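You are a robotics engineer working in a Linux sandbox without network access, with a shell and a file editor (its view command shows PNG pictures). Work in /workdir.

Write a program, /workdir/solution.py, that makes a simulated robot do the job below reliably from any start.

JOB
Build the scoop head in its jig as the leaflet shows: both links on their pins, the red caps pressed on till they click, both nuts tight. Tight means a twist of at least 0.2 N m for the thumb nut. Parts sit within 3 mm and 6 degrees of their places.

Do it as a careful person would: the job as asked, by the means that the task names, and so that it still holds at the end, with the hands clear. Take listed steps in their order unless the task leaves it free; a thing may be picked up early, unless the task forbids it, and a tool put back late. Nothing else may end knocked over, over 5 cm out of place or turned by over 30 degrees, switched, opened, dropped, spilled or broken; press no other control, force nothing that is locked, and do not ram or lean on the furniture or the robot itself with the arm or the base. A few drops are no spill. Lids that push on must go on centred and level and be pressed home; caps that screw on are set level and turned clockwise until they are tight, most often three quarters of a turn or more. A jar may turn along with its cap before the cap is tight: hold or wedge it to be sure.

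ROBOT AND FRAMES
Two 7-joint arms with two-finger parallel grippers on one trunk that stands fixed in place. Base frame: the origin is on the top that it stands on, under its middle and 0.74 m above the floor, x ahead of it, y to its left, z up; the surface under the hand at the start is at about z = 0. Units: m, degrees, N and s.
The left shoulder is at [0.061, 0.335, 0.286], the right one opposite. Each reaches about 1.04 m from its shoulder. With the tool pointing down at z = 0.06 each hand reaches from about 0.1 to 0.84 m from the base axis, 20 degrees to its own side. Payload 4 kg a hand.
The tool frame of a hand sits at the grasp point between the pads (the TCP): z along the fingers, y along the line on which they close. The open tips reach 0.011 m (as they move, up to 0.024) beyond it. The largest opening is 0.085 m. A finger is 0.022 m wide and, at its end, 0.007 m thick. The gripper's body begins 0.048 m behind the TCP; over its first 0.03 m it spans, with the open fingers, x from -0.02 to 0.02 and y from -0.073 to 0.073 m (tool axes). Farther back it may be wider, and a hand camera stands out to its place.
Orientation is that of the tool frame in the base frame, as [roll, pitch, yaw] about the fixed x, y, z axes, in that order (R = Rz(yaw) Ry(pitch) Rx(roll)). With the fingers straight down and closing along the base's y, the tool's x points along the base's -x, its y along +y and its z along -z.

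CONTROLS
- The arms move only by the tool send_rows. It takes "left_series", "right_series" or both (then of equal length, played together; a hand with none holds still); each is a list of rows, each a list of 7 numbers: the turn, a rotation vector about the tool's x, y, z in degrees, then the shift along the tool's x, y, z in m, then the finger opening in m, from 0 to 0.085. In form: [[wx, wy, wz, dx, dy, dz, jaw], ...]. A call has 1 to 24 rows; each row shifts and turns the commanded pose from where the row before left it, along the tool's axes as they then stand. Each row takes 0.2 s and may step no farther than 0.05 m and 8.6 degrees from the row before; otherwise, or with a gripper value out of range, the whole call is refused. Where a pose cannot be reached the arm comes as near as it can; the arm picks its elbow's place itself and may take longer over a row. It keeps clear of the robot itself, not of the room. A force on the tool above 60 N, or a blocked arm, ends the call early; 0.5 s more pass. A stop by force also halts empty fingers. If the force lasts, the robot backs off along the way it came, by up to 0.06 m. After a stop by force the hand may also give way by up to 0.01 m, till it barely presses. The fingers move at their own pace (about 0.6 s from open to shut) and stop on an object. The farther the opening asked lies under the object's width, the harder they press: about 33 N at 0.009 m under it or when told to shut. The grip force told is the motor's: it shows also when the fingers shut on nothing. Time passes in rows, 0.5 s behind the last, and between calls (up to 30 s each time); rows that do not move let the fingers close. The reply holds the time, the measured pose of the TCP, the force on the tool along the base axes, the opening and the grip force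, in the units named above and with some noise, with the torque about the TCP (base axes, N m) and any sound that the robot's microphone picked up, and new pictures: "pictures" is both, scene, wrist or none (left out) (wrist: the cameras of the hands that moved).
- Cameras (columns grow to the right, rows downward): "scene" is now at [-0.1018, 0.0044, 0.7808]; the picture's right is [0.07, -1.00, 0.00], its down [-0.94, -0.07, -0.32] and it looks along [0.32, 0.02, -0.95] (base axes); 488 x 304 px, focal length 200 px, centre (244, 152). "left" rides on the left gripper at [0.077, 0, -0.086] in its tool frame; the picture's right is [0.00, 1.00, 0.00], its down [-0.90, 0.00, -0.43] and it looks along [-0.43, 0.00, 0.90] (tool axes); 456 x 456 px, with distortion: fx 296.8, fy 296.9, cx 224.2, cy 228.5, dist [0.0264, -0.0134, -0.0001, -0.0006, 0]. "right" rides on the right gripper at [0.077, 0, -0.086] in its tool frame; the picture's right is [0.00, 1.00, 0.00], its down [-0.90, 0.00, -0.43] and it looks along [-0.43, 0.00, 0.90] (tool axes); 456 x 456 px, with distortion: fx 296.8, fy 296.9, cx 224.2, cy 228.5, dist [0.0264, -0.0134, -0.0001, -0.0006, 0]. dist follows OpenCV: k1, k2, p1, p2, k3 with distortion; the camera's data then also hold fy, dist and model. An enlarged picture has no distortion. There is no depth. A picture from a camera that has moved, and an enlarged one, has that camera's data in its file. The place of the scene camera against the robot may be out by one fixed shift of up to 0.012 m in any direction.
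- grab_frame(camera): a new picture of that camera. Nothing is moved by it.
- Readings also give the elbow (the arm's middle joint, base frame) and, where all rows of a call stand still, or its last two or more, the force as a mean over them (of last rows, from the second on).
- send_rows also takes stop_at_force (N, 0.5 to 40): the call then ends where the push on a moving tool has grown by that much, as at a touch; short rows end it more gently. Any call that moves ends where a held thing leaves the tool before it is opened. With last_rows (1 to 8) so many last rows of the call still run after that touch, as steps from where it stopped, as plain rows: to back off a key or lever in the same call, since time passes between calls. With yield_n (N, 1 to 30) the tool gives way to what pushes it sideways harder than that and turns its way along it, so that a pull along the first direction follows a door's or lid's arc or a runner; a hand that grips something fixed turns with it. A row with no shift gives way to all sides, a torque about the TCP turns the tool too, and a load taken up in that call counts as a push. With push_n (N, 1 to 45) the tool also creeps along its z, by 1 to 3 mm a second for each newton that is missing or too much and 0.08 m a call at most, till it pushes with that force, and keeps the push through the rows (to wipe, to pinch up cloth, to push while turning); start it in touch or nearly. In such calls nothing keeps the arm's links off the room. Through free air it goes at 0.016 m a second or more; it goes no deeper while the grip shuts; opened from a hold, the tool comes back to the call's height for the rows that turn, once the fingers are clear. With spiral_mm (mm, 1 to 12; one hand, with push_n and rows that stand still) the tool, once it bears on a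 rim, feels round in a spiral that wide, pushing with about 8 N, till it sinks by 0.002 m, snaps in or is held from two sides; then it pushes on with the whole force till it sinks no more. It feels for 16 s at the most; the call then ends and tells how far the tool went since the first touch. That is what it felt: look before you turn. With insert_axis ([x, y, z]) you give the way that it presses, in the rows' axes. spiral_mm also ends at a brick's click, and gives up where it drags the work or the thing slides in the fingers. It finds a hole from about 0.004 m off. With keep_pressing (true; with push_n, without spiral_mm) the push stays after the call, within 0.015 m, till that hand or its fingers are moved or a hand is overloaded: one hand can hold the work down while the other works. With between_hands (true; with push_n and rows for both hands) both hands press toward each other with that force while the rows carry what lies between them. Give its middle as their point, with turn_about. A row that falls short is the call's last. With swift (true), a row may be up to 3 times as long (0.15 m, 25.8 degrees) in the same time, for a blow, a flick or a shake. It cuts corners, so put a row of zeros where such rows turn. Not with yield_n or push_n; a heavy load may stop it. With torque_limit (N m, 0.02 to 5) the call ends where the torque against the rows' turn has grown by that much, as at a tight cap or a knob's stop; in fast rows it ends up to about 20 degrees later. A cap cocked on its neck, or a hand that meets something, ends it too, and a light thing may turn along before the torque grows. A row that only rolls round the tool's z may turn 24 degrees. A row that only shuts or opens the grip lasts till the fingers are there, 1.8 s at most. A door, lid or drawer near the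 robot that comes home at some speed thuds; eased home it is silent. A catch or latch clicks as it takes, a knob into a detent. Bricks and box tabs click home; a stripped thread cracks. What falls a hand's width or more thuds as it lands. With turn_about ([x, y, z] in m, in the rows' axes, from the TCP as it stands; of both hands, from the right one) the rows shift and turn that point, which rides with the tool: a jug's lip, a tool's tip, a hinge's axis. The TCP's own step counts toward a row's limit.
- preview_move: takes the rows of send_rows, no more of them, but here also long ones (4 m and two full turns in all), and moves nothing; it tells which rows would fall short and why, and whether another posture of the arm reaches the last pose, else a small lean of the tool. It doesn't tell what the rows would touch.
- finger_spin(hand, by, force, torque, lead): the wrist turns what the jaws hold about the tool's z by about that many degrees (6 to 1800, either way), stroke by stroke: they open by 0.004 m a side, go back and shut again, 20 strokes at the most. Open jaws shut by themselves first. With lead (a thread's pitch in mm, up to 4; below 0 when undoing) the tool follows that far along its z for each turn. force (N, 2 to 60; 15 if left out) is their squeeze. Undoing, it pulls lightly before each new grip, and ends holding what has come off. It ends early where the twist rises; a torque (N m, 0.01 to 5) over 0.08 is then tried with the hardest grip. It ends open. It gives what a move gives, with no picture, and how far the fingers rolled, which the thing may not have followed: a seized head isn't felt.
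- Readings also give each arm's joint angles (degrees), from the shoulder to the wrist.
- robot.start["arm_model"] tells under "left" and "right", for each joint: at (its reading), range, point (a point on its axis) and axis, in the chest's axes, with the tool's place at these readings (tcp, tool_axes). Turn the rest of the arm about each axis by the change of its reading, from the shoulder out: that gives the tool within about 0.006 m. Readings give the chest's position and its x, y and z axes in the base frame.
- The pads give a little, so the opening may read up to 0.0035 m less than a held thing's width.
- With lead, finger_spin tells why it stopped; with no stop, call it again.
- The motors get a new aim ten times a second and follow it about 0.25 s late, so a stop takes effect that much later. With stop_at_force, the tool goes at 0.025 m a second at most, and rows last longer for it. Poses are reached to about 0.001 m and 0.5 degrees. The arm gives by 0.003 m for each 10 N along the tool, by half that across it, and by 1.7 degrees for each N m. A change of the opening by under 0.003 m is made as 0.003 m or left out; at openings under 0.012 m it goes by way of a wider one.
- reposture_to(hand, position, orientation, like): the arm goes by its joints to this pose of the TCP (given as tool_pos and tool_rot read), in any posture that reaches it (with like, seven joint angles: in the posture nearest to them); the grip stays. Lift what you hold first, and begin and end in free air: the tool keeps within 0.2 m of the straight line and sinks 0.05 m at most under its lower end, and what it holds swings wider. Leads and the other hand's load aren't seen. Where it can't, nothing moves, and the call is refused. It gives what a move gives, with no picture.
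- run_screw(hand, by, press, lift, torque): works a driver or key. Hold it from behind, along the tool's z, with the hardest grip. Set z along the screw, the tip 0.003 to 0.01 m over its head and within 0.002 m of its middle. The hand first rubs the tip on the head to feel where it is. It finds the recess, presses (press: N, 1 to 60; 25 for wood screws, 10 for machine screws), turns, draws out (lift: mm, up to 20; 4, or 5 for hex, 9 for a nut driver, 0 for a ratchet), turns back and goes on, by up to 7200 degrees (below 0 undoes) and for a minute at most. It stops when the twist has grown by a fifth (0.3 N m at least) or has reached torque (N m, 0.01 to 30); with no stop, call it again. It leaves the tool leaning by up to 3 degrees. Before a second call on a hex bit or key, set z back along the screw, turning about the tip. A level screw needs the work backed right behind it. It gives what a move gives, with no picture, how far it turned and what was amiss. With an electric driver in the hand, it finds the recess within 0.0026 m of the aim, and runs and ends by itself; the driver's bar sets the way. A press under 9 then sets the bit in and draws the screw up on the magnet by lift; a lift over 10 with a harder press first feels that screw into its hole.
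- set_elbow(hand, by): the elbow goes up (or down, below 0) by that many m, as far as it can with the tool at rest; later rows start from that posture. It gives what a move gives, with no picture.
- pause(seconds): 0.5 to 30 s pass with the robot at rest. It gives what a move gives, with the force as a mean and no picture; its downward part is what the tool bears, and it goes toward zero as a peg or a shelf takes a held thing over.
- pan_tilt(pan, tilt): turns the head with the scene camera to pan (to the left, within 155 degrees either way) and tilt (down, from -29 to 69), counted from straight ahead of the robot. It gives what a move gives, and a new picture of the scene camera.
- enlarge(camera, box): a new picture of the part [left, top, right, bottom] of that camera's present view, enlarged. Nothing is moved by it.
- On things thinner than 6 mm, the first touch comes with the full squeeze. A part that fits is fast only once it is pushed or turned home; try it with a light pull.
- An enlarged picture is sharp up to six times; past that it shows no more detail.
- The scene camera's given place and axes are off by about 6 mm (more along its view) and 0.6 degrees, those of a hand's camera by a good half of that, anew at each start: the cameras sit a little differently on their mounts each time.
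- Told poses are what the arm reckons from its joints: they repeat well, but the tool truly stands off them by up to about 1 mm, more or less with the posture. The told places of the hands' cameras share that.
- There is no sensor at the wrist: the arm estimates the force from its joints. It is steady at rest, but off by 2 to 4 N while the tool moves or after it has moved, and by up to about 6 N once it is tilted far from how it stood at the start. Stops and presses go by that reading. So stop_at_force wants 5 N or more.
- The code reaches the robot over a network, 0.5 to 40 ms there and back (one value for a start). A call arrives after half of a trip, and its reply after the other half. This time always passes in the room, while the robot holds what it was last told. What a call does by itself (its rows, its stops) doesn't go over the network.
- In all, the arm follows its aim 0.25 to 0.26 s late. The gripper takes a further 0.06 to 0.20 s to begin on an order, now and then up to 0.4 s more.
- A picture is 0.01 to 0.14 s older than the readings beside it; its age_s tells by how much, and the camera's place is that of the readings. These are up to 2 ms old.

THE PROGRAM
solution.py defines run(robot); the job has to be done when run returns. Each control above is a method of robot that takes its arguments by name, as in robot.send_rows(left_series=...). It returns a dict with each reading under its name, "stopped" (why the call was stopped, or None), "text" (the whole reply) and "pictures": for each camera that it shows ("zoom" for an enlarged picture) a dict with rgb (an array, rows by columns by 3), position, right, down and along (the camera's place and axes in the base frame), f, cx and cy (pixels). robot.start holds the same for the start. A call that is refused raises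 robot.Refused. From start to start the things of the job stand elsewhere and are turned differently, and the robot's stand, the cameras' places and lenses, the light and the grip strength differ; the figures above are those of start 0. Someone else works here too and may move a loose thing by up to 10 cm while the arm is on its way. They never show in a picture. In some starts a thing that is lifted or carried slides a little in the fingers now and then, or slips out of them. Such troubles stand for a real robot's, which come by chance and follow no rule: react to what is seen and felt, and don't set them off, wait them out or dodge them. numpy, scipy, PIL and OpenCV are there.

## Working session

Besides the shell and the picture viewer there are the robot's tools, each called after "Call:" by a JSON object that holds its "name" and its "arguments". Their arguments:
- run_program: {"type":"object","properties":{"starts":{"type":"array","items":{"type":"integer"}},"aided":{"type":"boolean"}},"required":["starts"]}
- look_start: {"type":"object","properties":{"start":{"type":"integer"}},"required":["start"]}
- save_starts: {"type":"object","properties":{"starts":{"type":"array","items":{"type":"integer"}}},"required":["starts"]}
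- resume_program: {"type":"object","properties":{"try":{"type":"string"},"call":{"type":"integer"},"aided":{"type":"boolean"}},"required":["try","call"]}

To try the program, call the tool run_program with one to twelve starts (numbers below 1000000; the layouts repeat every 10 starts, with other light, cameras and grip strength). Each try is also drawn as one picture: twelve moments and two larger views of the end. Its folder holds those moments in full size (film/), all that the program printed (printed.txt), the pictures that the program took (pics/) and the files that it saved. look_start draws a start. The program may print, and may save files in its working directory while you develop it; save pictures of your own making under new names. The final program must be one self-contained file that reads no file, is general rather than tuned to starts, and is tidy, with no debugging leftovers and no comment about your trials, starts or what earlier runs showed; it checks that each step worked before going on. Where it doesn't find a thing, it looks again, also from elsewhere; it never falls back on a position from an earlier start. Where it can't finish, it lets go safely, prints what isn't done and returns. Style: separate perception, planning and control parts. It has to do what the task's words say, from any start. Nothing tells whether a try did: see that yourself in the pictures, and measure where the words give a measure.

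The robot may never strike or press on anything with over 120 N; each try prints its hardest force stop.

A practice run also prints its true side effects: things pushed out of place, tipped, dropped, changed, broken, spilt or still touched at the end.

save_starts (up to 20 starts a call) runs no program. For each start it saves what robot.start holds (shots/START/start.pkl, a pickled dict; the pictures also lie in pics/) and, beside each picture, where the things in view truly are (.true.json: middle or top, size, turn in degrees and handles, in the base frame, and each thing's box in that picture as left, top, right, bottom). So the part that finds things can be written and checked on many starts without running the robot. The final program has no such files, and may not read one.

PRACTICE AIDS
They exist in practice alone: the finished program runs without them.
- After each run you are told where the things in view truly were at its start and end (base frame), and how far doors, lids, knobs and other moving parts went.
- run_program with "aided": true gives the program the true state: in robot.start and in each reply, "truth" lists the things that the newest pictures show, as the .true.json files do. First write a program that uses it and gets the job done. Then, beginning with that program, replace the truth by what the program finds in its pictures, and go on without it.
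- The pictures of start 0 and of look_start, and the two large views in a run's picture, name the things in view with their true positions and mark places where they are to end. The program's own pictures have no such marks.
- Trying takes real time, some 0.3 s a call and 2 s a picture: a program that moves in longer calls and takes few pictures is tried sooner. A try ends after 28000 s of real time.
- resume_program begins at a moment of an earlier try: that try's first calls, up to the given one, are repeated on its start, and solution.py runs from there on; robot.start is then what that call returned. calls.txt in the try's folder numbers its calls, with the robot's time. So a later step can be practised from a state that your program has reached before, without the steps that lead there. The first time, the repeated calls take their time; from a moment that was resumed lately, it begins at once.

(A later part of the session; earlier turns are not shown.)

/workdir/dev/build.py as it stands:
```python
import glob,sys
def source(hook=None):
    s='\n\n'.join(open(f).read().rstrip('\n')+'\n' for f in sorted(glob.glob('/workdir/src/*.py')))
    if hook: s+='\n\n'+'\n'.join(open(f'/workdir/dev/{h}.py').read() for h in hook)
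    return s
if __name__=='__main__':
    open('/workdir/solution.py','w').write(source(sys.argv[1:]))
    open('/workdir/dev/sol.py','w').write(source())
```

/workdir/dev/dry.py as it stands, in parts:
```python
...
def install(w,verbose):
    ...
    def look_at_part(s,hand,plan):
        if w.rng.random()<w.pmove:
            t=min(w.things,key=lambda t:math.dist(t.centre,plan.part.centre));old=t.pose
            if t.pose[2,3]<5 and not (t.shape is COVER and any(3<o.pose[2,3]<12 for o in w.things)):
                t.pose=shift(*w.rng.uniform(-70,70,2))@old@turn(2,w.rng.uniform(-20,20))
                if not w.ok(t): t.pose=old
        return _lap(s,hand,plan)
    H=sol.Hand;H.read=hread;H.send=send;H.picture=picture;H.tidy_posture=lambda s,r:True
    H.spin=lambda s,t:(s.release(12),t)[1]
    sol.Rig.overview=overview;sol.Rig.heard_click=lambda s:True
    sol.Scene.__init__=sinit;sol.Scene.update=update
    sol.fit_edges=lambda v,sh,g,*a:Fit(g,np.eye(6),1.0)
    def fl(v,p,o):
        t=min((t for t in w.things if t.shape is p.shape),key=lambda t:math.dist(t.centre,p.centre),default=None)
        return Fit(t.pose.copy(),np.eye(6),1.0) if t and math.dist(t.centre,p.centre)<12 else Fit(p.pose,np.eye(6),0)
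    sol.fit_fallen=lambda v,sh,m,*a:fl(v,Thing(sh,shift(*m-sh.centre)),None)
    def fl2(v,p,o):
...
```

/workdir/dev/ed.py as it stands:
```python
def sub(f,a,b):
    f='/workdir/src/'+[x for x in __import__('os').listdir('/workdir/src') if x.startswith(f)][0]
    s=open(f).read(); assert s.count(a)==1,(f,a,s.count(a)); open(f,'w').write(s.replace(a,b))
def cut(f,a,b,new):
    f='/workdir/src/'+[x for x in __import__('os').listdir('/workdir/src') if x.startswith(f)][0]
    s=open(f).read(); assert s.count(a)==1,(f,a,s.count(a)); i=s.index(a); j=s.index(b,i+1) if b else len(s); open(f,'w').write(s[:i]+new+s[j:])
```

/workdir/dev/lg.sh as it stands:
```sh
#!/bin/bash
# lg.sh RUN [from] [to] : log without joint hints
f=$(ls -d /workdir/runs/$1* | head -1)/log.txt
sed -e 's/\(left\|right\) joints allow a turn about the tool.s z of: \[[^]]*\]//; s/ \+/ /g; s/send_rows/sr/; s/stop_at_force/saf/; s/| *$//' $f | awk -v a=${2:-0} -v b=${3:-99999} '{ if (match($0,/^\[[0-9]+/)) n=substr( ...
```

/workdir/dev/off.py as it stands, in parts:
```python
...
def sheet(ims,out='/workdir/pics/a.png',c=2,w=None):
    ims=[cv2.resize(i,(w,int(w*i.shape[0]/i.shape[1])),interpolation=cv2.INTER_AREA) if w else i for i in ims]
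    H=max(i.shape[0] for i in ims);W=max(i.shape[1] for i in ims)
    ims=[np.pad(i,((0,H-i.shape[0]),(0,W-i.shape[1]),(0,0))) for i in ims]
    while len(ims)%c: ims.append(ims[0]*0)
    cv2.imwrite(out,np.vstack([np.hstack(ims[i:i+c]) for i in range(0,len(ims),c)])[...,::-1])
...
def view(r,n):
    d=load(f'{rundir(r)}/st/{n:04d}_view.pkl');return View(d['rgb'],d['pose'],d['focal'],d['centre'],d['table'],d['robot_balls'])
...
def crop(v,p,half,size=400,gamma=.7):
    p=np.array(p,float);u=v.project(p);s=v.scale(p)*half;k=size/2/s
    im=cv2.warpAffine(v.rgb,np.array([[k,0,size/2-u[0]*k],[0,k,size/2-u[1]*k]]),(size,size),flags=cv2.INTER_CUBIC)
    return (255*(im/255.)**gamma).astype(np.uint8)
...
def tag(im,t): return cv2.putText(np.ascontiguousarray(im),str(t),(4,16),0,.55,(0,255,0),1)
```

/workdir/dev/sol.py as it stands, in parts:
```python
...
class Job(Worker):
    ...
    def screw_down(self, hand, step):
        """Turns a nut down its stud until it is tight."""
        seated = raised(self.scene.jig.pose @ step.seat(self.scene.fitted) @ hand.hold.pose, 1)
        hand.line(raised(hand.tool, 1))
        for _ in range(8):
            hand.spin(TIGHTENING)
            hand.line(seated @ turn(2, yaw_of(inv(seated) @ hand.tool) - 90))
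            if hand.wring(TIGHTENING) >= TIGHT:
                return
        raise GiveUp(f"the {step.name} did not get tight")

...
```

```bash
cd /workdir; grep -v "fit\|update" runs/042_start84/log.txt | cut -c1-380 | sed 's/left joints allow.*\]//' | head -60
```

```text
[512 1031s t=0] insert left back nut 
[512 1031s t=0] aim left back nut 
[513 1036s t=825]   . send_rows l 12  [227.2  -0.5 142.3] [-179.8   -0.3  -89.9] w 26.5 F [ 1.6 -0.5 -1.4] | 
[514 1037s t=826]   . pause r  {'seconds': 0.5} [ 262.5 -676.3  339. ] [-179.9   -0.1  -59.5] w 34.3 F [-4.2 -0.7 -0.2] | 
[515 1038s t=826] look_at_load left
[517 1041s t=827]   . send_rows l 1  [228.2  -0.  141.5] [179.7  -0.1 -90. ] w 26.5 F [ 1.1 -0.3 -0.5] | 
[518 1042s t=828]   . send_rows l 2  [228.    1.  128.3] [-179.9   -0.1  -90. ] w 26.5 F [ 2.3  0.2 -0.6] | 
[519 1043s t=829]   . send_rows l 1  [227.7  -1.2 129.1] [-179.8   -0.1  -90. ] w 26.5 F [ 1.9  0.4 -0.3] | 
[520 1044s t=829]   . send_rows l 1  [227.9  -0.1 128.9] [179.7   0.  -90. ] w 26.5 F [ 1.9 -0.2 -0.2] | 
[520 1044s t=829] slide_on left back nut (227.5,0.2,113.2 yaw -89.9 lean 179.9)
[521 1048s t=832]   . send_rows l 7 {'stop_at_force': 8} [227.6  -0.2 114.1] [179.7  -0.1 -90. ] w 26.5 F [ 1.8 -0.8 -0.2] |  stopped in row 7 (left hand): the force on the tool changed by as much as was asked; the commanded pose now lies on the row's line, as far along as the tool got
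[522 1049s t=832]   . send_rows l 1  [227.8   0.1 115.1] [179.7  -0.2 -90. ] w 26.5 F [ 2.1 -2.3 -1.1] | 
[523 1129s t=895]   . finger_spin l  {'by': 1800, 'force': 15, 'torque': 0.4, 'lead': 1.0} [227.5   0.6 112.1] [179.7  -0.4  70.3] w 40.5 F [ 1.6 -0.8 -0.7] | fingers rolled: 920.0 strokes: 6
[524 1130s t=896]   . send_rows l 1  [227.6   0.6 112.1] [179.7  -0.4  70.3] w 40.5 F [ 1.6 -0.9 -0.7] | 
[525 1134s t=900]   . send_rows l 20  [227.7   0.5 109.6] [-179.6    0.1  160.2] w 40.5 F [ 1.1 -0.3  0.1] | 
[542 1150s t=913]   WRING 0.0 [(-0.07, 40.5, 0), (-0.07, 40.5, 0), (-0.1, 40.5, 0), (-0.1, 25.8, 21), (-0.14, 25.8, 22), (-0.1, 25.8, 21), (-0.11, 25.8, 21), (-0.04, 25.8, 21), (-0.12, 25.8, 21), (-0.09, 25.8, 21), (-0.06, 25.8, 21), (-0.02, 25.8, 21), (-0.02, 25.8, 21), (-0.08, 25.8, 21), (-0.13, 25.8, 21), (-0.2, 25.8, 20), (-0.17, 39.1, 0)]
[543 1250s t=984]   . finger_spin l  {'by': 1800, 'force': 15, 'torque': 0.4, 'lead': 1.0} [227.5   0.1 106.4] [-179.5    0.2   69.9] w 40.1 F [ 1.5 -0.4  0.1] | fingers rolled: 900.0 strokes: 6
[544 1251s t=985]   . send_rows l 1  [227.5   0.1 106.4] [-179.5    0.2   69.9] w 40.1 F [ 1.5 -0.5  0.1] | 
[545 1255s t=990]   . send_rows l 20  [227.7  -0.1 108.4] [-179.9    0.1  160.1] w 40.1 F [ 0.4 -0.4 -0.1] | 
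[562 1279s t=1002]   WRING 0.0 [(-0.14, 40.1, 0), (0.05, 40.1, 0), (-0.08, 40.1, 0), (-0.1, 26.5, 21), (-0.08, 26.5, 20), (-0.1, 26.5, 21), (0.05, 26.5, 21), (-0.07, 26.5, 22), (-0.06, 26.5, 21), (-0.06, 26.5, 21), (0.04, 26.5, 21), (0.02, 26.5, 21), (-0.04, 26.5, 20), (-0.07, 26.5, 21), (-0.09, 26.5, 21), (-0.2, 26.5, 21), (-0.2, 39.4, 0)]
[563 1341s t=1040]   . finger_spin l  {'by': 1800, 'force': 15, 'torque': 0.4, 'lead': 1.0} [227.6  -0.1 107.3] [-179.9    0.3 -159.3] w 40.5 F [ 2.8 -1.  -1.4] | fingers rolled: 203.0 strokes: 4 stopped: it turns too hard, or the strokes slip, at about 0.38 N m
[564 1342s t=1041]   . send_rows l 1  [227.6  -0.1 107.2] [-179.9    0.3 -159.3] w 40.5 F [ 2.8 -1.  -1.5] | 
[565 1347s t=1045]   . send_rows l 20  [227.3   0.1 109.6] [179.7  -0.1 -69.4] w 40.5 F [ 1.5 -0.8  0.1] | 
[582 1375s t=1058]   WRING 0.41 [(-0.1, 40.5, 0), (-0.11, 40.5, 0), (-0.06, 40.5, 0), (-0.14, 25.8, 21), (0.25, 25.5, 21), (0.17, 26.5, 21), (0.06, 26.5, 21), (-0.08, 26.5, 21), (-0.03, 25.8, 21), (0.19, 25.5, 21), (0.16, 25.8, 21), (0.14, 26.5, 21), (0.12, 26.5, 21), (-0.02, 25.8, 20), (0.18, 25.5, 21), (0.31, 25.8, 20), (0.05, 39.1, 0)]
[583 1376s t=1059]   . send_rows l 4  [227.8  -0.2 126.1] [-179.6   -0.2 -159.3] w 39.1 F [ 1.2 -0.1 -0.3] | 
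[584 1377s t=1060]   . send_rows l 1  [227.8   0.2 134.2] [-179.6   -0.1 -159.3] w 39.1 F [ 0.6 -0.4 -1.6] | 
[584 1377s t=1060] === STEP left jaw
[584 1377s t=1060] search jig
[584 1377s t=1060] seen_in_place left left jaw
[585 1378s t=1061]   . send_rows l 4  [ 280.6 -158.1  133.4] [-180.    -0.3 -159.3] w 39.1 F [ 1.8 -0.7 -1.6] | 
[586 1381s t=1064]   . reposture_to l   [ 280.6 -158.5  133. ] [-180.    -0.5 -159.3] w 39.1 F [ 2.1 -0.3 -1. ] | 
[587 1382s t=1065]   . pause r  {'seconds': 0.5} [ 262.5 -676.3  339. ] [-179.9   -0.1  -59.5] w 34.3 F [-4.1 -1.2 -0.2] | 
[588 1384s t=1065]   seen_in_place -> True 6.8s
[588 1384s t=1065] === STEP right jaw
[588 1384s t=1065] search jig
[588 1384s t=1065] seen_in_place right right jaw
[588 1384s t=1065] make_way left 
[589 1387s t=1067]   . send_rows l 8  [457.8  94.3 245. ] [-179.6   -0.3 -122.5] w 39.1 F [ 1.1 -0.5 -0.4] | 
[590 1389s t=1069]   . send_rows l 7  [459.8 329.6 341. ] [179.8   0.4 -89.7] w 39.1 F [ 2.2 -1.4 -1.4] | 
[590 1389s t=1069]   make_way -> True 5.3s
[591 1391s t=1072]   . send_rows r 10  [ 368.3 -324.8  231.5] [179.9  -0.2 -59.5] w 34.3 F [-2.9 -2.5  0.8] | right joints allow a turn about the tool's z of: [120.0, -230.0]
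[592 1393s t=1074]   . send_rows r 9  [ 189.8 -144.   135.5] [180.   -0.2 -59.5] w 34.3 F [-2.6 -1.9  0.8] | right joints allow a turn about the tool's z of: [60.0, -360.0]
[593 1394s t=1075]   . pause r  {'seconds': 0.5} [ 190.6 -143.8  135.6] [180.    0.  -59.5] w 34.3 F [-2.5 -1.7  0.7] | 
[594 1396s t=1075]   seen_in_place -> True 12.1s
[594 1396s t=1075] === STEP front bush
[594 1396s t=1075] search jig
[594 1396s t=1075] seen_in_place right front bush
[595 1398s t=1077]   . send_rows r 3  [209.4 -24.8 144.4] [180.    0.  -59.5] w 34.3 F [-1.6  0.3 -1.1] | right joints allow a turn about the tool's z of: [100.0, -360.0]
[596 1399s t=1078]   . pause r  {'seconds': 0.5} [210.7 -24.4 143.7] [180.    0.  -59.5] w 34.3 F [-2.   0.3 -1.2] | 
[598 1403s t=1081]   . send_rows r 7  [196.6 -44.9 143.5] [-179.8   -0.3   -9.6] w 34.3 F [-0.8 -0.5  0.9] | right joints allow a turn about the tool's z of: [150.0, -330.0]
[599 1404s t=1082]   . pause r  {'seconds': 0.5} [196.6 -45.2 143.5] [-179.8   -0.3   -9.6] w 34.3 F [-0.6 -0.6  0.8] | 
[601 1409s t=1085]   . send_rows r 13  [235.6 -21.1 144.6] [-180.    -0.1 -109.5] w 34.3 F [-1.7 -0.5  1.3] | right joints allow a turn about the tool's z of: [60.0, -360.0]
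[602 1410s t=1086]   . pause r  {'seconds': 0.5} [235.9 -21.  145. ] [-180.    -0.1 -109.3] w 34.3 F [-1.4 -0.6  1.3] | 
[603 1411s t=1086]   seen_in_place -> False 14.9s
[604 1412s t=1088]   . send_rows r 3  [225.6 -49.1 135.3] [179.9   0.  -89.5] w 34.3 F [-0.2  0.2  0.7] | right joints allow a turn about the tool's z of: [80.0, -360.0]
[604 1412s t=1088] press right front bush 
[605 1413s t=1089]   . send_rows r 1  [225.7 -49.  135.4] [179.9   0.  -89.6] w 8.8 F [-0.2  0.2  0.3] | right joints allow a turn about the tool's z of: [80.0, -360.0]
[606 1416s t=1091]   . send_rows r 15 {'stop_at_force': 12} [226.  -49.  120.9] [179.9   0.  -89.6] w 8.8 F [-2.2 -0.9  3.1] | right joints allow a turn about the tool's z of: [80.0, -360.0] stopped in row 8 (right hand): the force on the tool changed by as much as was asked; the commanded pose now lies on the row's line, as far along as the tool got
[606 1416s t=1091]   press -> 25.49257471627122 4.4s
[607 1418s t=1092]   . send_rows r 2  [225.8 -49.2 128.7] [179.9   0.1 -89.6] w 9.2 F [-1.4 -0.4  0.4] | right joints allow a turn about the tool's z of: [80.0, -360.0]
```

```bash
cd /workdir/dev; cat > _e.py <<'E'
from ed import *
sub('70','@ hand.hold.pose, 1)','@ hand.hold.pose, 2)')
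E
python3 _e.py; sed -i 's/    H.spin=lambda s,t:(s.release(12),t)\[1\]/    H.spin=lambda s,t:s.release(12); H.wring=lambda s,t:t/' dry.py; cd ..; grep -n 'STEP\|!!\|heard' runs/037_start81/log.txt | cut -c1-130; cat runs/037_start81/printed.txt
```

```text
3:[16 9s t=0] === STEP left jaw
75:[66 104s t=74] === STEP right jaw
147:[113 189s t=142] === STEP front bush
201:[145 236s t=188] === STEP back bush
253:[177 290s t=228] === STEP slider
316:[214 340s t=266] === STEP left link
377:[243 379s t=295] === STEP right link
484:[305 475s t=374] === STEP left cap
534:[334 522s t=405]   . send_rows l 4 {'stop_at_force': 12} [ 262.8 -246.8   97.6] [179.6  -0.3 -75.2] w 13.9 F [ 0.9  3.6 14. ] 
551:[340 529s t=410] === STEP right cap
630:[391 623s t=480]   !! Trouble the cap lies askew in the fingers
646:[403 645s t=495] === STEP right cap
820:[543 931s t=633]   !! Trouble the right cap did not go on
835:[554 954s t=647] === STEP right cap
975:[652 1123s t=736]   !! Trouble the right cap did not go on
1003:[686 1164s t=765] === STEP right cap
1150:[791 1351s t=861]   !! Trouble the right cap did not go on
1169:[806 1382s t=882] === STEP right cap
1198:[822 1403s t=898]   !! Trouble the cap slipped out
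1199:[822 1403s t=898] === STEP right cap
1314:[913 1540s t=1003]   . send_rows l 4 {'stop_at_force': 12} [ 190.6 -246.3   98.7] [179.9   0.  -90.1] w 13.9 F [-2.1  5.6 15.
1331:[919 1547s t=1009] === STEP cover
1427:[975 1631s t=1083] === STEP front nut
1541:[1050 1958s t=1367] === STEP back nut
right cap: the cap lies askew in the fingers
right cap: the right cap did not go on
right cap: the right cap did not go on
right cap: the right cap did not go on
right cap: the cap slipped out
The scoop head is built.
calls 1096 real 2263 sim 1590.3
```

```bash
cd /workdir; W=200 dev/lg.sh 037_start81 376 480 | sed 's/| \(left\|right\) joints allow.*//' | cut -c1-190
```

```text
[376 604s t=466] . sr l 1 [ 403.8 -258.3 136.3] [-179.9 -0.2 -59.9] w 26.0 F [-1. -1.4 -0.5] 
[377 606s t=468] . sr l 5 [ 402.7 -258.9 48.4] [-179.9 -0.1 -59.9] w 26.0 F [ 0.4 -1.6 1.9] 
[378 606s t=468] . pause r {'seconds': 0.5} [ 131.3 -724.3 341.3] [179.9 0. -79.6] w 22.0 F [ 0.5 -1.5 0.5] 
[379 607s t=468] fit_loose cap [379] (403.1,-258.4,-0.3 yaw -0.0 lean 0.0) d [ 0.08 0.19 0.19 0. -0. -0. ] sup 0.99
[379 607s t=468] fit_loose cap [379, 375] (403.2,-258.7,0.1 yaw -0.0 lean 0.0) d [ 0.05 -0.25 0.37 0. 0. -0. ] sup 0.99
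[380 608s t=469] . sr l 1 [ 402.7 -258.9 49.2] [179.8 0.3 -59.9] w 26.0 F [ 1.6 -1.8 1. ] 
[381 609s t=470] . sr l 1 [ 402.5 -258.8 49.1] [-179.9 -0.2 -59.9] w 26.0 F [ 1.7 -1.9 0.7] 
[382 610s t=471] . sr l 1 [ 404.2 -258.4 48.4] [-179.9 -0.1 -59.9] w 26.0 F [ 2. -0.7 -0.4] 
[383 610s t=471] . sr l 1 [ 402.8 -258.7 49.6] [-179.9 -0.1 -59.9] w 26.0 F [ 0.5 0.5 -1.3] 
[384 612s t=473] . sr l 5 {'saf': 8} [ 403.9 -258.2 27.9] [-179.9 -0.1 -59.9] w 26.0 F [-1.7 1.1 1.6] 
[385 613s t=474] . sr l 1 [ 403.4 -259.3 28.5] [-179.9 -0.2 -59.9] w 13.9 F [0. 1.9 2.5] 
[386 614s t=475] . sr l 2 [ 403.1 -259.1 35.9] [-179.9 -0.2 -59.9] w 13.9 F [ 0.1 -0.7 0.7] 
[387 617s t=477] . sr l 7 [ 403.1 -259.8 141.4] [-179.9 -0.1 -59.9] w 13.9 F [-0.3 -1.6 1. ] 
[387 617s t=477] insert left right cap 
[387 617s t=477] aim left right cap 
[388 620s t=479] . sr l 7 [ 190.3 -245.4 139. ] [179.9 0. -90. ] w 11.2 F [ 0.6 -0.8 0.6] 
[389 621s t=480] . pause r {'seconds': 0.5} [ 131.3 -724.3 341.4] [179.9 0. -79.6] w 22.0 F [ 0.5 -1.5 0.6] 
[390 622s t=480] look_at_load left
[391 623s t=480] fit_held cap [391] (190.3,-244.8,110.9 yaw -90.1 lean 0.1) d [ 0.39 -0.15 0.07 -0. -0.03 -0. ] sup 0.37
[391 623s t=480] !! Trouble the cap lies askew in the fingers
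[392 625s t=481] . sr l 1 [ 190.3 -245. 140. ] [-179.9 -0.1 -90.1] w 11.2 F [ 1.2 0.5 -0.2] 
[392 625s t=481] lay_aside left
[392 625s t=481] put_down left (123.9,-177.7,0.0 yaw 0.0 lean 0.0)
[393 628s t=483] . sr l 8 [ 153.3 -210. 141.1] [-180. -0.2 -42.5] w 11.2 F [ 2.8 0.1 -0.7] 
[394 630s t=485] . sr l 7 [ 124.4 -178.6 139.5] [-179.9 0. 0.4] w 11.2 F [-1.1 -2.1 1.4] 
[395 632s t=486] . pause r {'seconds': 0.5} [ 131.3 -724.3 341.4] [179.9 0. -79.6] w 22.0 F [ 0.5 -1.4 0.5] 
[396 633s t=486] look_at_load left
[397 634s t=486] fit_held cap [397] (123.6,-180.7,110.3 yaw 0.3 lean 0.6) d [-0.17 -2.23 -0.24 0.11 0.38 0. ] sup 0.42
[397 635s t=486] update 0.0 s nut 291,48,0; board 335,168,-1; nut 131,-522,1; board 254,-565,5; cover 189,-450,0; nut 1,-185,7
[398 637s t=488] . sr l 5 [ 124.6 -178.1 53.9] [-179.9 0. 0.3] w 11.2 F [-2. -1.4 1.8] 
[399 638s t=489] . sr l 4 {'saf': 8} [ 124.9 -178. 36.6] [-179.8 0. 0.3] w 11.2 F [ 0. -1.5 2.4] 
[400 641s t=491] . sr l 8 {'saf': 6} [ 124.6 -177.5 25.8] [-179.8 0. 0.3] w 11.2 F [-1.3 -0.7 -0.4] 
[401 642s t=492] . sr l 1 [ 124.6 -177.5 25.7] [-179.8 0. 0.3] w 40.0 F [-1.1 -0.7 -0.4] 
[402 643s t=494] . sr l 5 [ 124.8 -177.4 41.9] [-179.8 0. 0.3] w 40.0 F [ 0.6 -0.6 -1.4] 
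[403 645s t=495] . sr l 5 [ 124.8 -176.9 135.2] [-179.9 0. 0.3] w 39.7 F [0.2 0.4 0.9] 
[403 645s t=495] === STEP right cap
[403 645s t=495] search jig
[403 645s t=495] search cap
[419 659s t=495] update 0.2 s nut 131,-522,1; board 254,-565,5; cover 189,-450,0; board 335,163,-3; nut 290,45,-0; cap 126,-176,-0
[419 660s t=495] suspects 419 0.4 s ['[ 126. -176. 5.] 175']
[419 660s t=495] calibrate right
[419 660s t=495] examine right 
[419 660s t=495] make_way left 
[420 663s t=499] . sr l 9 [367.1 82.2 199.4] [-180. 0.3 47.9] w 40.0 F [0.2 0.1 0.1] 
[421 665s t=501] . sr l 8 [350.5 330.1 260.8] [179.7 0.3 90. ] w 40.0 F [-0.7 -0.9 -0.9] 
[421 665s t=501] make_way -> True 5.5s
[422 668s t=505] . sr r 12 [ 352.3 -356.4 237.4] [179.8 -0.2 -79.8] w 22.0 F [ 1. -2.2 -0.1] 
[423 672s t=509] . sr r 12 [ 122.5 -154.9 135. ] [-179.9 0.1 -79.3] w 22.0 F [ 0.4 -2. -0.7] 
[424 673s t=510] . pause r {'seconds': 0.5} [ 122.4 -154.7 135.1] [-179.9 0.1 -79.3] w 22.0 F [ 0.5 -2.6 -0.8] 
[425 674s t=510] update 0.0 s nut 131,-522,1; board 254,-565,5; cover 189,-450,0; board 335,163,-3; cap 125,-175,-1; nut 291,48,-0
[426 675s t=510] fit_fallen cap [426] (124.8,-175.6,2.1 yaw -0.0 lean 0.1) d [-1.17 0.08 -5.08 -0.07 0.07 -0. ] sup 1.0
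[427 677s t=512] . sr r 6 [ 185.6 -117.9 141.4] [139.6 0. -60.4] w 22.0 F [ 0.5 -1.7 -1.2] 
[428 679s t=514] . reposture_to r [ 185.7 -117.3 141.2] [139.6 0.2 -60.5] w 22.0 F [ 0.5 -2. -1.4] 
[429 680s t=515] . pause r {'seconds': 0.5} [ 185.7 -117.4 141.1] [139.6 0.2 -60.5] w 22.0 F [ 0.7 -1.9 -1.4] 
[430 681s t=515] update 0.0 s nut 131,-522,1; board 254,-565,5; cover 189,-450,0; board 335,163,-3; nut 291,48,-0; cap 122,-176,-1
[431 682s t=515] fit_fallen cap [431, 426] (124.9,-175.9,14.6 yaw 149.6 lean 179.4) d [ 0.13 -0.31 4.95 47.07 173.43 -0.9 ] sup 1.0
[432 685s t=519] . sr r 10 [ 143.4 -136.7 139.9] [161.3 22.5 15.2] w 22.0 F [ 1.1 -0.2 -1.1] 
[433 687s t=521] . sr r 9 [ 124.2 -151.8 138.4] [-180. 19.9 89.9] w 22.0 F [-0.6 -0.7 -1.3] 
[434 689s t=524] . reposture_to r [ 124.2 -151. 138.3] [179.8 20.1 89.9] w 22.0 F [-0.9 -1.2 0.3] 
[435 690s t=525] . pause r {'seconds': 0.5} [ 124.3 -151.1 138.1] [-179.8 19.9 90. ] w 22.0 F [-1. -0.9 -0.1] 
[436 691s t=525] update 0.0 s board 254,-565,5; cover 189,-450,0; board 335,163,-3; nut 291,48,-0; cap 125,-178,-1; nut 131,-516,1
[437 693s t=525] fit_fallen cap [437, 431, 426] (124.9,-175.8,2.3 yaw 7.0 lean 0.7) d [-0.06 0.1 -4.77 -0.66 -0.11 7. ] sup 1.0
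[437 693s t=525] choose (20.6,-36.8,70.0 yaw 0.0 lean 0.0)
[437 693s t=525] choose -> left cap at (124.9,-175.8,2.3 yaw 7.0 lean 0.0) grasp (124.9,-175.8,29.7 yaw 7.0 lean 180.0) open 26.0 merit 39 direct True onward False rest 0 goal (190.5,-245.4,
[437 693s t=525] calibrate left
[437 693s t=525] look_at_part left 
[437 693s t=525] make_way right 
[438 697s t=529] . sr r 12 [ 352.9 -350. 240.6] [179.1 9.7 4.8] w 22.0 F [ 0.7 0.1 -1.1] 
[439 699s t=532] . sr r 12 [ 129. -723.9 340.6] [-179.8 -0.2 -79.8] w 22.0 F [ 0.7 -1.4 -1.4] 
[440 702s t=536] . reposture_to r [ 129.3 -722.9 340.7] [-179.9 -0.1 -79.8] w 22.0 F [ 0.1 -1.7 -2.3] 
[440 702s t=536] make_way -> True 8.7s
[441 704s t=539] . sr l 9 [356.8 59.9 196.9] [-179.9 -0.2 48.5] w 39.7 F [-0.3 -1.2 0.6] 
[442 706s t=542] . sr l 9 [ 105.7 -179. 135.1] [179.9 -0.1 6.9] w 39.7 F [ 0.6 -0.6 -0.4] 
[443 707s t=542] . pause r {'seconds': 0.5} [ 129.2 -723. 340.5] [-179.9 0. -79.8] w 22.0 F [ 0.3 -1.7 -2.3] 
[444 708s t=542] update 0.0 s board 254,-565,5; cover 189,-450,0; board 335,163,-3; nut 291,48,-0; nut 131,-516,1; cap 125,-176,2
[445 709s t=542] fit_loose cap [445] (124.8,-175.5,2.2 yaw 7.0 lean 0.0) d [ 0. 0.24 -0.11 0. 0. -0. ] sup 1.0
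[445 709s t=542] choose (20.6,-36.8,70.0 yaw 0.0 lean 0.0) left
[445 709s t=542] choose -> left cap at (124.8,-175.5,2.2 yaw 7.0 lean 0.0) grasp (124.8,-175.5,29.5 yaw 7.0 lean 180.0) open 26.0 merit 39 direct True onward False rest 0 goal (190.5,-245.4,
[445 709s t=542] pick left 
[446 711s t=544] . sr l 1 [ 125. -176.6 135.9] [-179.9 -0.2 6.9] w 26.0 F [-0.6 -0.3 1.9] 
[447 712s t=546] . sr l 5 [ 124.1 -176.3 50.8] [179.9 0.1 6.9] w 26.0 F [-0.1 0.5 0.5] 
[448 713s t=547] . pause r {'seconds': 0.5} [ 129.3 -723. 340.5] [-179.9 0. -79.8] w 22.0 F [ 0.2 -1.5 -2.2] 
[449 714s t=547] fit_loose cap [449] (124.9,-175.4,2.2 yaw 7.0 lean 0.0) d [ 0.11 0.11 -0. -0. -0. -0. ] sup 1.0
[449 714s t=547] fit_loose cap [449, 445] (124.8,-175.5,1.9 yaw 7.0 lean 0.0) d [-0.16 -0.06 -0.25 0. -0. -0. ] sup 1.0
[450 715s t=548] . sr l 1 [ 124.8 -175. 51. ] [179.9 0.1 6.9] w 26.0 F [ 0.9 -0.4 -0.6] 
[451 716s t=549] . sr l 5 {'saf': 8} [ 124.7 -175.3 29.2] [179.9 0.1 6.9] w 26.0 F [ 0.9 -0.8 2. ] 
[452 718s t=550] . sr l 1 [ 124.6 -175.2 29. ] [179.9 0.1 6.9] w 13.6 F [ 0.8 -0.7 2. ] 
[453 720s t=551] . sr l 3 [ 124.8 -175.2 37.8] [179.9 0.1 6.9] w 13.6 F [-0.1 -0.4 -1.2] 
[454 723s t=553] . sr l 7 [ 124.6 -175. 139.6] [-179.9 -0.2 6.9] w 13.6 F [ 0.9 -2.5 0.8] 
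[454 723s t=553] insert left right cap 
[454 723s t=553] aim left right cap 
[455 728s t=555] . sr l 8 [ 155.5 -210.8 138.5] [179.7 -0.2 -41.4] w 13.6 F [-0.1 0.4 1.6] 
[456 732s t=557] . sr l 8 [ 191.4 -246.1 140.2] [-179.9 0.2 -89.9] w 13.6 F [0.9 0. 0.2] 
[457 733s t=558] . pause r {'seconds': 0.5} [ 129.3 -723. 340.5] [-179.9 0. -79.8] w 22.0 F [ 0.3 -1.7 -2.4] 
[458 734s t=558] look_at_load left
[459 735s t=558] fit_held cap [459] (191.5,-245.7,112.9 yaw -89.9 lean 0.5) d [-0.12 0.36 -0.19 0.29 -0.57 -0. ] sup 0.91
[459 735s t=558] fit jig [458, 459] (227.1,-225.1,0.4 yaw -90.2 lean 0.1) d [ 0.26 -0.17 -0.1 -0.02 0.01 -0.03] sup 0.88
[459 735s t=558] fit left jaw [458, 459] (241.2,-225.4,22.1 yaw -91.5 lean 0.1) d [-0.09 0. 0.03 0. -0.01 0.23] sup 0.79
[459 735s t=558] fit right jaw [458, 459] (213.1,-225.1,21.9 yaw -91.1 lean 0.1) d [-0.08 0.25 0.01 -0.02 -0.01 0.34] sup 0.78
[459 736s t=558] fit slider [458, 459] (227.3,-180.9,52.3 yaw -90.2 lean 0.1) d [-0.26 -0. 0. 0. -0. 0. ] sup 0.83
[459 736s t=558] fit slider [458, 459] (227.3,-178.1,52.3 yaw -90.2 lean 0.1) d [0. 0. 0. 0. 0. 0.] sup 0.0
[459 736s t=558] fit slider [458, 459] (227.3,-175.1,52.3 yaw -90.2 lean 0.1) d [0. 0. 0. 0. 0. 0.] sup 0.0
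[459 736s t=558] fit slider [458, 459] (227.3,-172.1,52.3 yaw -90.2 lean 0.1) d [0. 0. 0. 0. 0. 0.] sup 0.0
[459 736s t=558] fit slider [458, 459] (227.3,-169.1,52.3 yaw -90.2 lean 0.1) d [0. 0. 0. 0. 0. 0.] sup 0.0
[460 737s t=560] . sr l 1 [ 190.4 -245.6 139.2] [179.7 0.5 -90.4] w 13.6 F [0.4 0.1 0.8] 
[461 740s t=561] . sr l 3 [ 189.8 -245.8 109.5] [179.7 0.5 -90.4] w 13.6 F [ 0. -0.1 0.1] 
[462 741s t=561] . sr l 1 [ 191. -246.2 109.6] [179.7 0.5 -90.4] w 13.6 F [ 0. -1.4 -1.5] 
[462 741s t=561] slide_on left right cap (190.6,-245.9,97.7 yaw -90.2 lean 179.4)
[463 744s t=562] . sr l 5 {'saf': 8} [ 191.5 -246.7 108.4] [179.7 0.5 -90.4] w 13.6 F [ 0.5 -0.1 1.7] | stopped in row 4 (left hand): the force on the tool changed by as much as was asked; t
[464 747s t=563] . sr l 2 {'push_n': 6} [ 192.3 -246.4 107.9] [179.6 0.4 -90.4] w 13.6 F [-0.8 -0.7 5.3] 
[465 750s t=564] . sr l 2 {'push_n': 6} [ 192.3 -246.5 107.9] [179.8 0.4 -90.3] w 13.6 F [ 0.8 -0.8 5.3] 
[466 752s t=565] . sr l 2 {'push_n': 6} [ 191.3 -246.2 108.1] [179.8 0.3 -90.3] w 13.6 F [ 1.7 -1.3 5.4] 
[467 755s t=566] . sr l 2 {'push_n': 6} [ 191.4 -246.9 108.3] [179.7 0.4 -90.4] w 13.6 F [ 0.2 -0.3 5.9] 
[468 757s t=567] . sr l 2 {'push_n': 6} [ 191.5 -246.4 108.3] [179.7 0.2 -90.4] w 13.6 F [ 0.1 -2.6 6.7] 
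[469 760s t=568] . sr l 2 {'push_n': 6} [ 193.3 -246.5 108. ] [179.6 0.4 -90.4] w 13.6 F [-1.3 -0.1 6.1] 
[470 764s t=569] . sr l 2 {'push_n': 6} [ 193.7 -247.4 108.1] [179.7 0.5 -90.4] w 13.6 F [0.1 1.1 5.8] 
[471 766s t=570] . sr l 2 {'push_n': 6} [ 191.8 -247.9 108.4] [179.9 0.4 -90.3] w 13.6 F [0.7 0.2 5.3] 
[472 769s t=571] . sr l 2 {'push_n': 6} [ 190.7 -246.9 108.2] [179.6 0.2 -90.2] w 13.6 F [ 2.3 -1.9 6.1] 
[473 771s t=572] . sr l 2 {'push_n': 6} [ 190.7 -245.2 108.1] [179.5 0.2 -90.3] w 13.6 F [ 1.2 -3. 4.8] 
[474 774s t=572] . sr l 2 {'push_n': 6} [ 191.9 -244.8 108.1] [179.4 0.2 -90.3] w 13.6 F [-0.5 -2. 6.7] 
[475 777s t=573] . sr l 2 {'push_n': 6} [ 194.6 -245.7 108. ] [179.3 0.4 -90.4] w 13.6 F [-1.9 -0.1 7.9] 
[476 780s t=574] . sr l 2 {'push_n': 6} [ 195.1 -248.3 108.2] [179.5 0.5 -90.3] w 13.6 F [-0.3 0.8 6.4] 
[477 783s t=575] . sr l 2 {'push_n': 6} [ 193.4 -249.5 108.1] [179.6 0.5 -90.2] w 13.6 F [ 1.5 -0.3 5.8] 
[478 785s t=576] . sr l 2 {'push_n': 6} [ 191.3 -249.3 108.3] [179.7 0.4 -90.2] w 13.6 F [ 2.9 -0.4 6.1] 
[479 788s t=577] . sr l 2 {'push_n': 6} [ 188.8 -246.7 108.1] [179.6 0.4 -90.2] w 13.6 F [ 2.8 -1.5 3.5] 
[480 790s t=578] . sr l 2 {'push_n': 6} [ 188.6 -244.7 108.1] [179.5 0.2 -90.3] w 13.6 F [ 2.5 -2.9 6.2] 
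```

```bash
cd /workdir; ls runs/037_start81/ov | grep -E "^04(26|31|37|45|49|59)|^0391|^0379"; grep -n "def make_cap" -A22 src/20_models.py; grep -n "def fit_fallen" -B2 -A50 src/30_perception.py; grep -n "def measure_fallen" -A30 src/30_perception.py
```

```text
0379_cap.png
0391_cap.png
0426_cap.png
0431_cap.png
0437_cap.png
0445_cap.png
0449_cap.png
0459_cap.png
0459_jig.png
0459_left_jaw.png
0459_right_jaw.png
0459_slider.png
290:def make_cap():
291-    shape = Shape("cap", RED, 2, (0, 0, 8), 0, Grip([(0, 0)], 14.5, 11.5, 14.0))
292-    shape.rod(0, 0, 7, 0, 12)
293-    shape.dome(7, 12, 15.2, 2)
294-    shape.arc(0, 0, 7, 12)
295-    shape.arc(0, 0, 7, 0, 0.5)
296-    shape.arc(0, 0, 3.1, 0, 1.5)
297-    for z in (2, 7, 12):
298-        shape.mark(at_height(circle(0, 0, 5, 8), z))
299-    return shape
300-
301-
302-def make_cover():
303-    """The origin lies between the two holes for the pivots."""
304-    top = 8.0
305-    shape = Shape("cover", GREEN, 6, (-66, 0, top), grip=Grip([(-66, 0), (-85, 0), (-100, 0)], top, 6.4, 45.8),
306-                  spare_grips=[Grip([(-40, 0), (-120, 0), (-12, 0)], top, 6.4, 45.8)])
307-    shape.reversible = True
308-    outline = rectangle(-140, 7.9, -22.9, 22.9)
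309-    shape.block(outline, 0, top)
310-    shape.rim(outline, top)
311-    shape.rim(outline, 0, 0.3)
312-    shape.wall(outline, 0, top)
376-
377-
378:def fit_fallen(views, shape, middle, known, guesses=()):
379-    """Fits a part that may lie in any way at about that point.
380-
381-    The support is less for a pose that is sunk into things or hidden by them.
382-    """
383-    def discounted(fit):
384-        corners = carry(fit.pose, shape.corners)
385-        sunk = -min(corners[:, 2].min(), others.distance(corners).min())
386-        return replace(fit, support=fit.support * min(1.0, fit.shown / 0.55) - 0.04 * max(0.0, sunk - 1))
387-
388-    def best(count, poses, reach):
389-        poses = [pose @ shape.half_turns[0] if shape.reversible and lean_of(pose) > 90 else pose for pose in poses]
390-        fits = [discounted(fit_edges(views, shape.fallen, pose, prior, reach, others)) for pose in poses]
391-        return sorted(fits, key=lambda fit: -fit.support)[:count]
392-
393-    def view_by_view(pose):
394-        """Judges a pose by each view alone, since the views may disagree by a little."""
395-        fits = [fit_edges([view], shape.fallen, pose, firmness(*[0.5] * 6), 1.2, others) for view in views]
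396-        support = np.average([fit.support for fit in fits], weights=[fit.shown + 0.01 for fit in fits])
397-        return discounted(Fit(pose, fits[0].information, support, np.mean([fit.shown for fit in fits])))
398-
399-    others = solids_of(known).grown(-1)
400-    prior, wide = firmness(3, 3, 3, 8, 8, 8 if shape.symmetry else 0.1), 2 + shape.radius / 15
401-    fits = best(6, [pose for paint in shape.patch_paints
402-                    for pose in outline_guesses(views, shape, paint, middle, known)], wide) + best(2, guesses, wide)
403-    fits += best(3, [fit.pose @ half for fit in fits[:2] + fits[6:] for half in shape.half_turns], wide)
404-    return max((view_by_view(fit.pose) for fit in best(5, [fit.pose for fit in fits], 1.5)),
405-               key=lambda fit: fit.support, default=Fit(shift(*middle), np.zeros((6, 6)), 0.0))
406-
407-
408-# ---- the table and what stands on it ----------------------------------------
409-
410-@dataclass
411-class Table:
412-    pose: np.ndarray
413-    half: np.ndarray
414-
415-    def inset(self, points):
416-        """How far inside the edge of the top the points are."""
417-        return (self.half - abs(carry(inv(self.pose), points)[..., :2])).min(-1)
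418-
419-    def grid(self, spacing):
420-        xs, ys = (np.arange(spacing / 2 - half, half, spacing) for half in self.half)
421-        return carry(self.pose, at_height(np.array(list(itertools.product(xs, ys))), 0))
422-
423-
424-def find_table(view):
425-    mask = cv2.morphologyEx((view.flags & BLUE > 0).astype(np.uint8), cv2.MORPH_OPEN, np.ones((9, 9)))
426-    outlines = cv2.findContours(mask, cv2.RETR_EXTERNAL, cv2.CHAIN_APPROX_SIMPLE)[0]
427-    largest = max(map(cv2.contourArea, outlines))
428-    pixels = np.concatenate([line[:, 0] for line in outlines if cv2.contourArea(line) > 0.04 * largest])
674:    def measure_fallen(self, views, part, guess):
675-        """Refits what may be a part, however it lies. Returns how well it fits; 0 if it is something else."""
676-        known = self.surroundings(part)
677-        fit, others = fit_fallen(views, part.shape, part.centre, known, [part.pose, guess]), solids_of(known).grown(-1)
678-        part.pose = fit.pose
679-        rivals = [thing for thing in self.no_smaller(part.shape) if overlap(thing, part)]
680-        if any(fit_loose(views, rival, Solids()).support > max(0.8, fit.support - 0.1) for rival in rivals):
681-            return 0.0
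682-        return fit.support * (1 if any(colours_show(view, part, others) for view in views) else 0.6)
683-
684-    def settled(self, part):
685-        """Whether this finding has been examined already."""
686-        return (any(alike(part, decoy) for decoy in self.decoys)
687-                or any(thing.sure and math.dist(thing.centre, part.centre) < 0.8 * thing.shape.radius
688-                       for thing in self.of_kind(part.shape)))
689-
690-    def confirm(self, part):
691-        part.sure = True
692-        if lean_of(part.pose) < (2 if part.shape.symmetry else 8):
693-            part.pose = flat(*part.centre, yaw_of(part.pose)) @ shift(*-part.shape.centre)
694-        self.loose = [thing for thing in self.loose if not overlap(thing, part)
695-                      and thing is not part and (thing.sure or not alike(thing, part))] + [part]
696-
697-    def dismiss(self, part):
698-        self.loose = [thing for thing in self.loose if thing is not part]
699-        self.decoys.append(part)
700-
701-    def measure_jig(self, views, others=Solids()):
702-        """Refits the jig. Returns whether it was found about where it was."""
703-        others += solids_of(self.assembly()[1:] + [thing for thing in self.loose if thing.shape.height > 30])
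704-        fit = fit_edges(views, JIG, self.jig.pose, firmness(1.5, 1.5, 0.35, 0.05, 0.05, 0.3), 2.5, others)
```

```bash
cd /workdir; cat dev/off.py | head -70; cat dev/exams.py | head -60
```

```text
"""offline helpers"""
import pickle,sys,time,numpy as np,cv2
sys.path.insert(0,'/workdir/dev')
from sol import *
np.set_printoptions(precision=1,suppress=True,linewidth=200,legacy='1.25')
def tool_of(r,h):
    T=shift(*np.array(r[h+'_tool_pos'])*1000);T[:3,:3]=Rotation.from_euler('xyz',r[h+'_tool_rot'],degrees=True).as_matrix();return T
def cam_of(p):
    T=shift(*np.array(p['position'])*1000);U,_,V=np.linalg.svd(np.array([p['right'],p['down'],p['along']]).T);T[:3,:3]=U@V;return T
ARMS={h:ArmModel(h,(60,y,286)) for h,y in(('left',330),('right',-330))}
def robot_balls(st):
    b=[MAST]
    for h,a in ARMS.items():
        T=tool_of(st,h);b+=[a.column,a.limb_balls(T,np.array(st[h+'_elbow'])*1000),carry_balls(T,hand_balls(st[h+'_width']*1000))]
    return np.concatenate(b)
def mosaic(s):
    st,t=pickle.load(open(f'/workdir/runs/011_start{s}/tiles.pkl','rb'))
    im=np.vstack([np.hstack([z['rgb'] for z in t[4*r:4*r+4]]) for r in range(4)])
    return st,View(im,cam_of(t[0]),t[0]['f'],(t[0]['cx']-.5,t[0]['cy']-.5),table_colour(im),robot_balls(st)+(0,0,0,8))
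PAL=[(BLUE,(60,90,140)),(NEUTRAL,(130,130,130)),(WOOD,(170,130,80)),(PALE,(230,230,230)),(DARK,(20,20,20)),(GREEN,(0,200,0)),(ORANGE,(255,120,0)),(RED,(255,0,0)),(YELLOW,(255,255,0)),(BLOCKED,(90,0,90))]
def flagpic(v):
    o=np.zeros(v.rgb.shape,np.uint8);o[:]=(0,255,255)
    for f,c in PAL:o[v.flags&f>0]=c
    return o
def draw(v,things,im=None,k=1,col=(255,0,255),label=True):
    if im is None:
        im=cv2.resize(v.rgb,None,fx=k,fy=k,interpolation=cv2.INTER_CUBIC);im=(255*(im/255.)**.7).astype(np.uint8)
    for t in things:
        eye=carry(inv(t.pose),v.eye);e=t.shape.edges_from(eye);e=e[~t.shape.solids.grown(-.15).hide(eye,e[:,:3])]
        for u in v.project(carry(t.pose,e[:,:3])):
            if abs(u).max()<4000: cv2.circle(im,(int(((u[0]+.5)*k-.5)*16),int(((u[1]+.5)*k-.5)*16)),16,col,-1,cv2.LINE_AA,4)
        u=v.project(t.centre)*k
        if label and abs(u).max()<4000: cv2.putText(im,t.shape.name,(int(u[0])+12,int(u[1])-12),0,.5,(255,255,0),1)
    return im
def sheet(ims,out='/workdir/pics/a.png',c=2,w=None):
    ims=[cv2.resize(i,(w,int(w*i.shape[0]/i.shape[1])),interpolation=cv2.INTER_AREA) if w else i for i in ims]
    H=max(i.shape[0] for i in ims);W=max(i.shape[1] for i in ims)
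    ims=[np.pad(i,((0,H-i.shape[0]),(0,W-i.shape[1]),(0,0))) for i in ims]
    while len(ims)%c: ims.append(ims[0]*0)
    cv2.imwrite(out,np.vstack([np.hstack(ims[i:i+c]) for i in range(0,len(ims),c)])[...,::-1])
import sol,glob,os
SH={s.name:s for s in [JIG,BOARD,LEAFLET,*PARTS_LIST]}
def load(path):
    class U(pickle.Unpickler):
        def persistent_load(s,p): return SH[p[1]] if p[0]=='shape' else None if p[0]=='robot' else getattr(sol,p[1])
    return U(open(path,'rb')).load()
def rundir(r): return sorted(glob.glob(f'/workdir/runs/{r}*'))[0]
def view(r,n):
    d=load(f'{rundir(r)}/st/{n:04d}_view.pkl');return View(d['rgb'],d['pose'],d['focal'],d['centre'],d['table'],d['robot_balls'])
def desc(p): return f'({p[0,3]:.1f},{p[1,3]:.1f},{p[2,3]:.1f} yaw {yaw_of(p):.1f} lean {lean_of(p):.1f})'
def crop(v,p,half,size=400,gamma=.7):
    p=np.array(p,float);u=v.project(p);s=v.scale(p)*half;k=size/2/s
    im=cv2.warpAffine(v.rgb,np.array([[k,0,size/2-u[0]*k],[0,k,size/2-u[1]*k]]),(size,size),flags=cv2.INTER_CUBIC)
    return (255*(im/255.)**gamma).astype(np.uint8)
def views_of(r): return [int(os.path.basename(f)[:4]) for f in sorted(glob.glob(rundir(r)+'/st/*_view.pkl'))]
def seen_in(r,p,first=0,last=9999,least=0):
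    out=[]
    for n in views_of(r):
        if first<=n<=last:
            v=view(r,n);p=np.array(p,float)
            if v.contains(v.project(p),15) and v.scale(p)>least and not balls_hide(v.robot_balls,v.eye,p[None])[0]: out.append((n,v))
    return out
def tag(im,t): return cv2.putText(np.ascontiguousarray(im),str(t),(4,16),0,.55,(0,255,0),1)
"""all fit_fallen calls of aided runs, with truth"""
from off import *
import re
NAMES={'scoop jaw':('left jaw','right jaw'),'thumb nut':('nut',),'pin cap':('cap',),'cover plate':('cover',),'bush':('bush',),'link':('link',),'slider':('slider',)}
def exams(r):
    d=rundir(r);tr={}
    for m in re.finditer(r'^\[(\d+) .*TRUE (.*?) \[(.*?)\] tilt (\S+)',open(d+'/log.txt').read(),re.M):
        for n in NAMES.get(m[2],()): tr.setdefault(n,[]).append(np.array(m[3].split(),float))
    jobs=sorted(glob.glob(d+'/st/*_job_*'))
    for f in sorted(glob.glob(d+'/st/*_fit_fallen_*')):
        n=int(os.path.basename(f)[:4]);ns,sh,guess,pose=load(f)
        sc=load([j for j in jobs if int(os.path.basename(j)[:4])<n][-1]).scene
        c=carry(pose,sh.centre);miss=min([math.dist(c,p) for p in tr.get(sh.name,[])]+[99])
        known=sc.assembly()+[t for t in sc.loose if t.shape is not sh and t.shape is not BOARD and not overlap(t,Thing(sh,pose))]
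        yield dict(run=r,n=n,ns=ns[::-1],shape=sh,guess=guess,pose=pose,miss=miss,known=known)
```

```bash
cd /workdir/dev; python3 build.py; cat > _t.py <<'E'
from off import *
r='037_start81'
ims=[]
for n,p in ((379,(403,-258,8)),(391,(190.3,-244.8,118)),(426,(125,-176,8)),(431,(125,-176,8)),(437,(125,-176,8)),(445,(125,-176,8)),(449,(125,-176,8)),(459,(191.5,-245.7,120))):
    ims.append(tag(crop(view(r,n),p,16,300),n))
sheet(ims,c=4)
E
python3 _t.py
```

```text
(no output)
```

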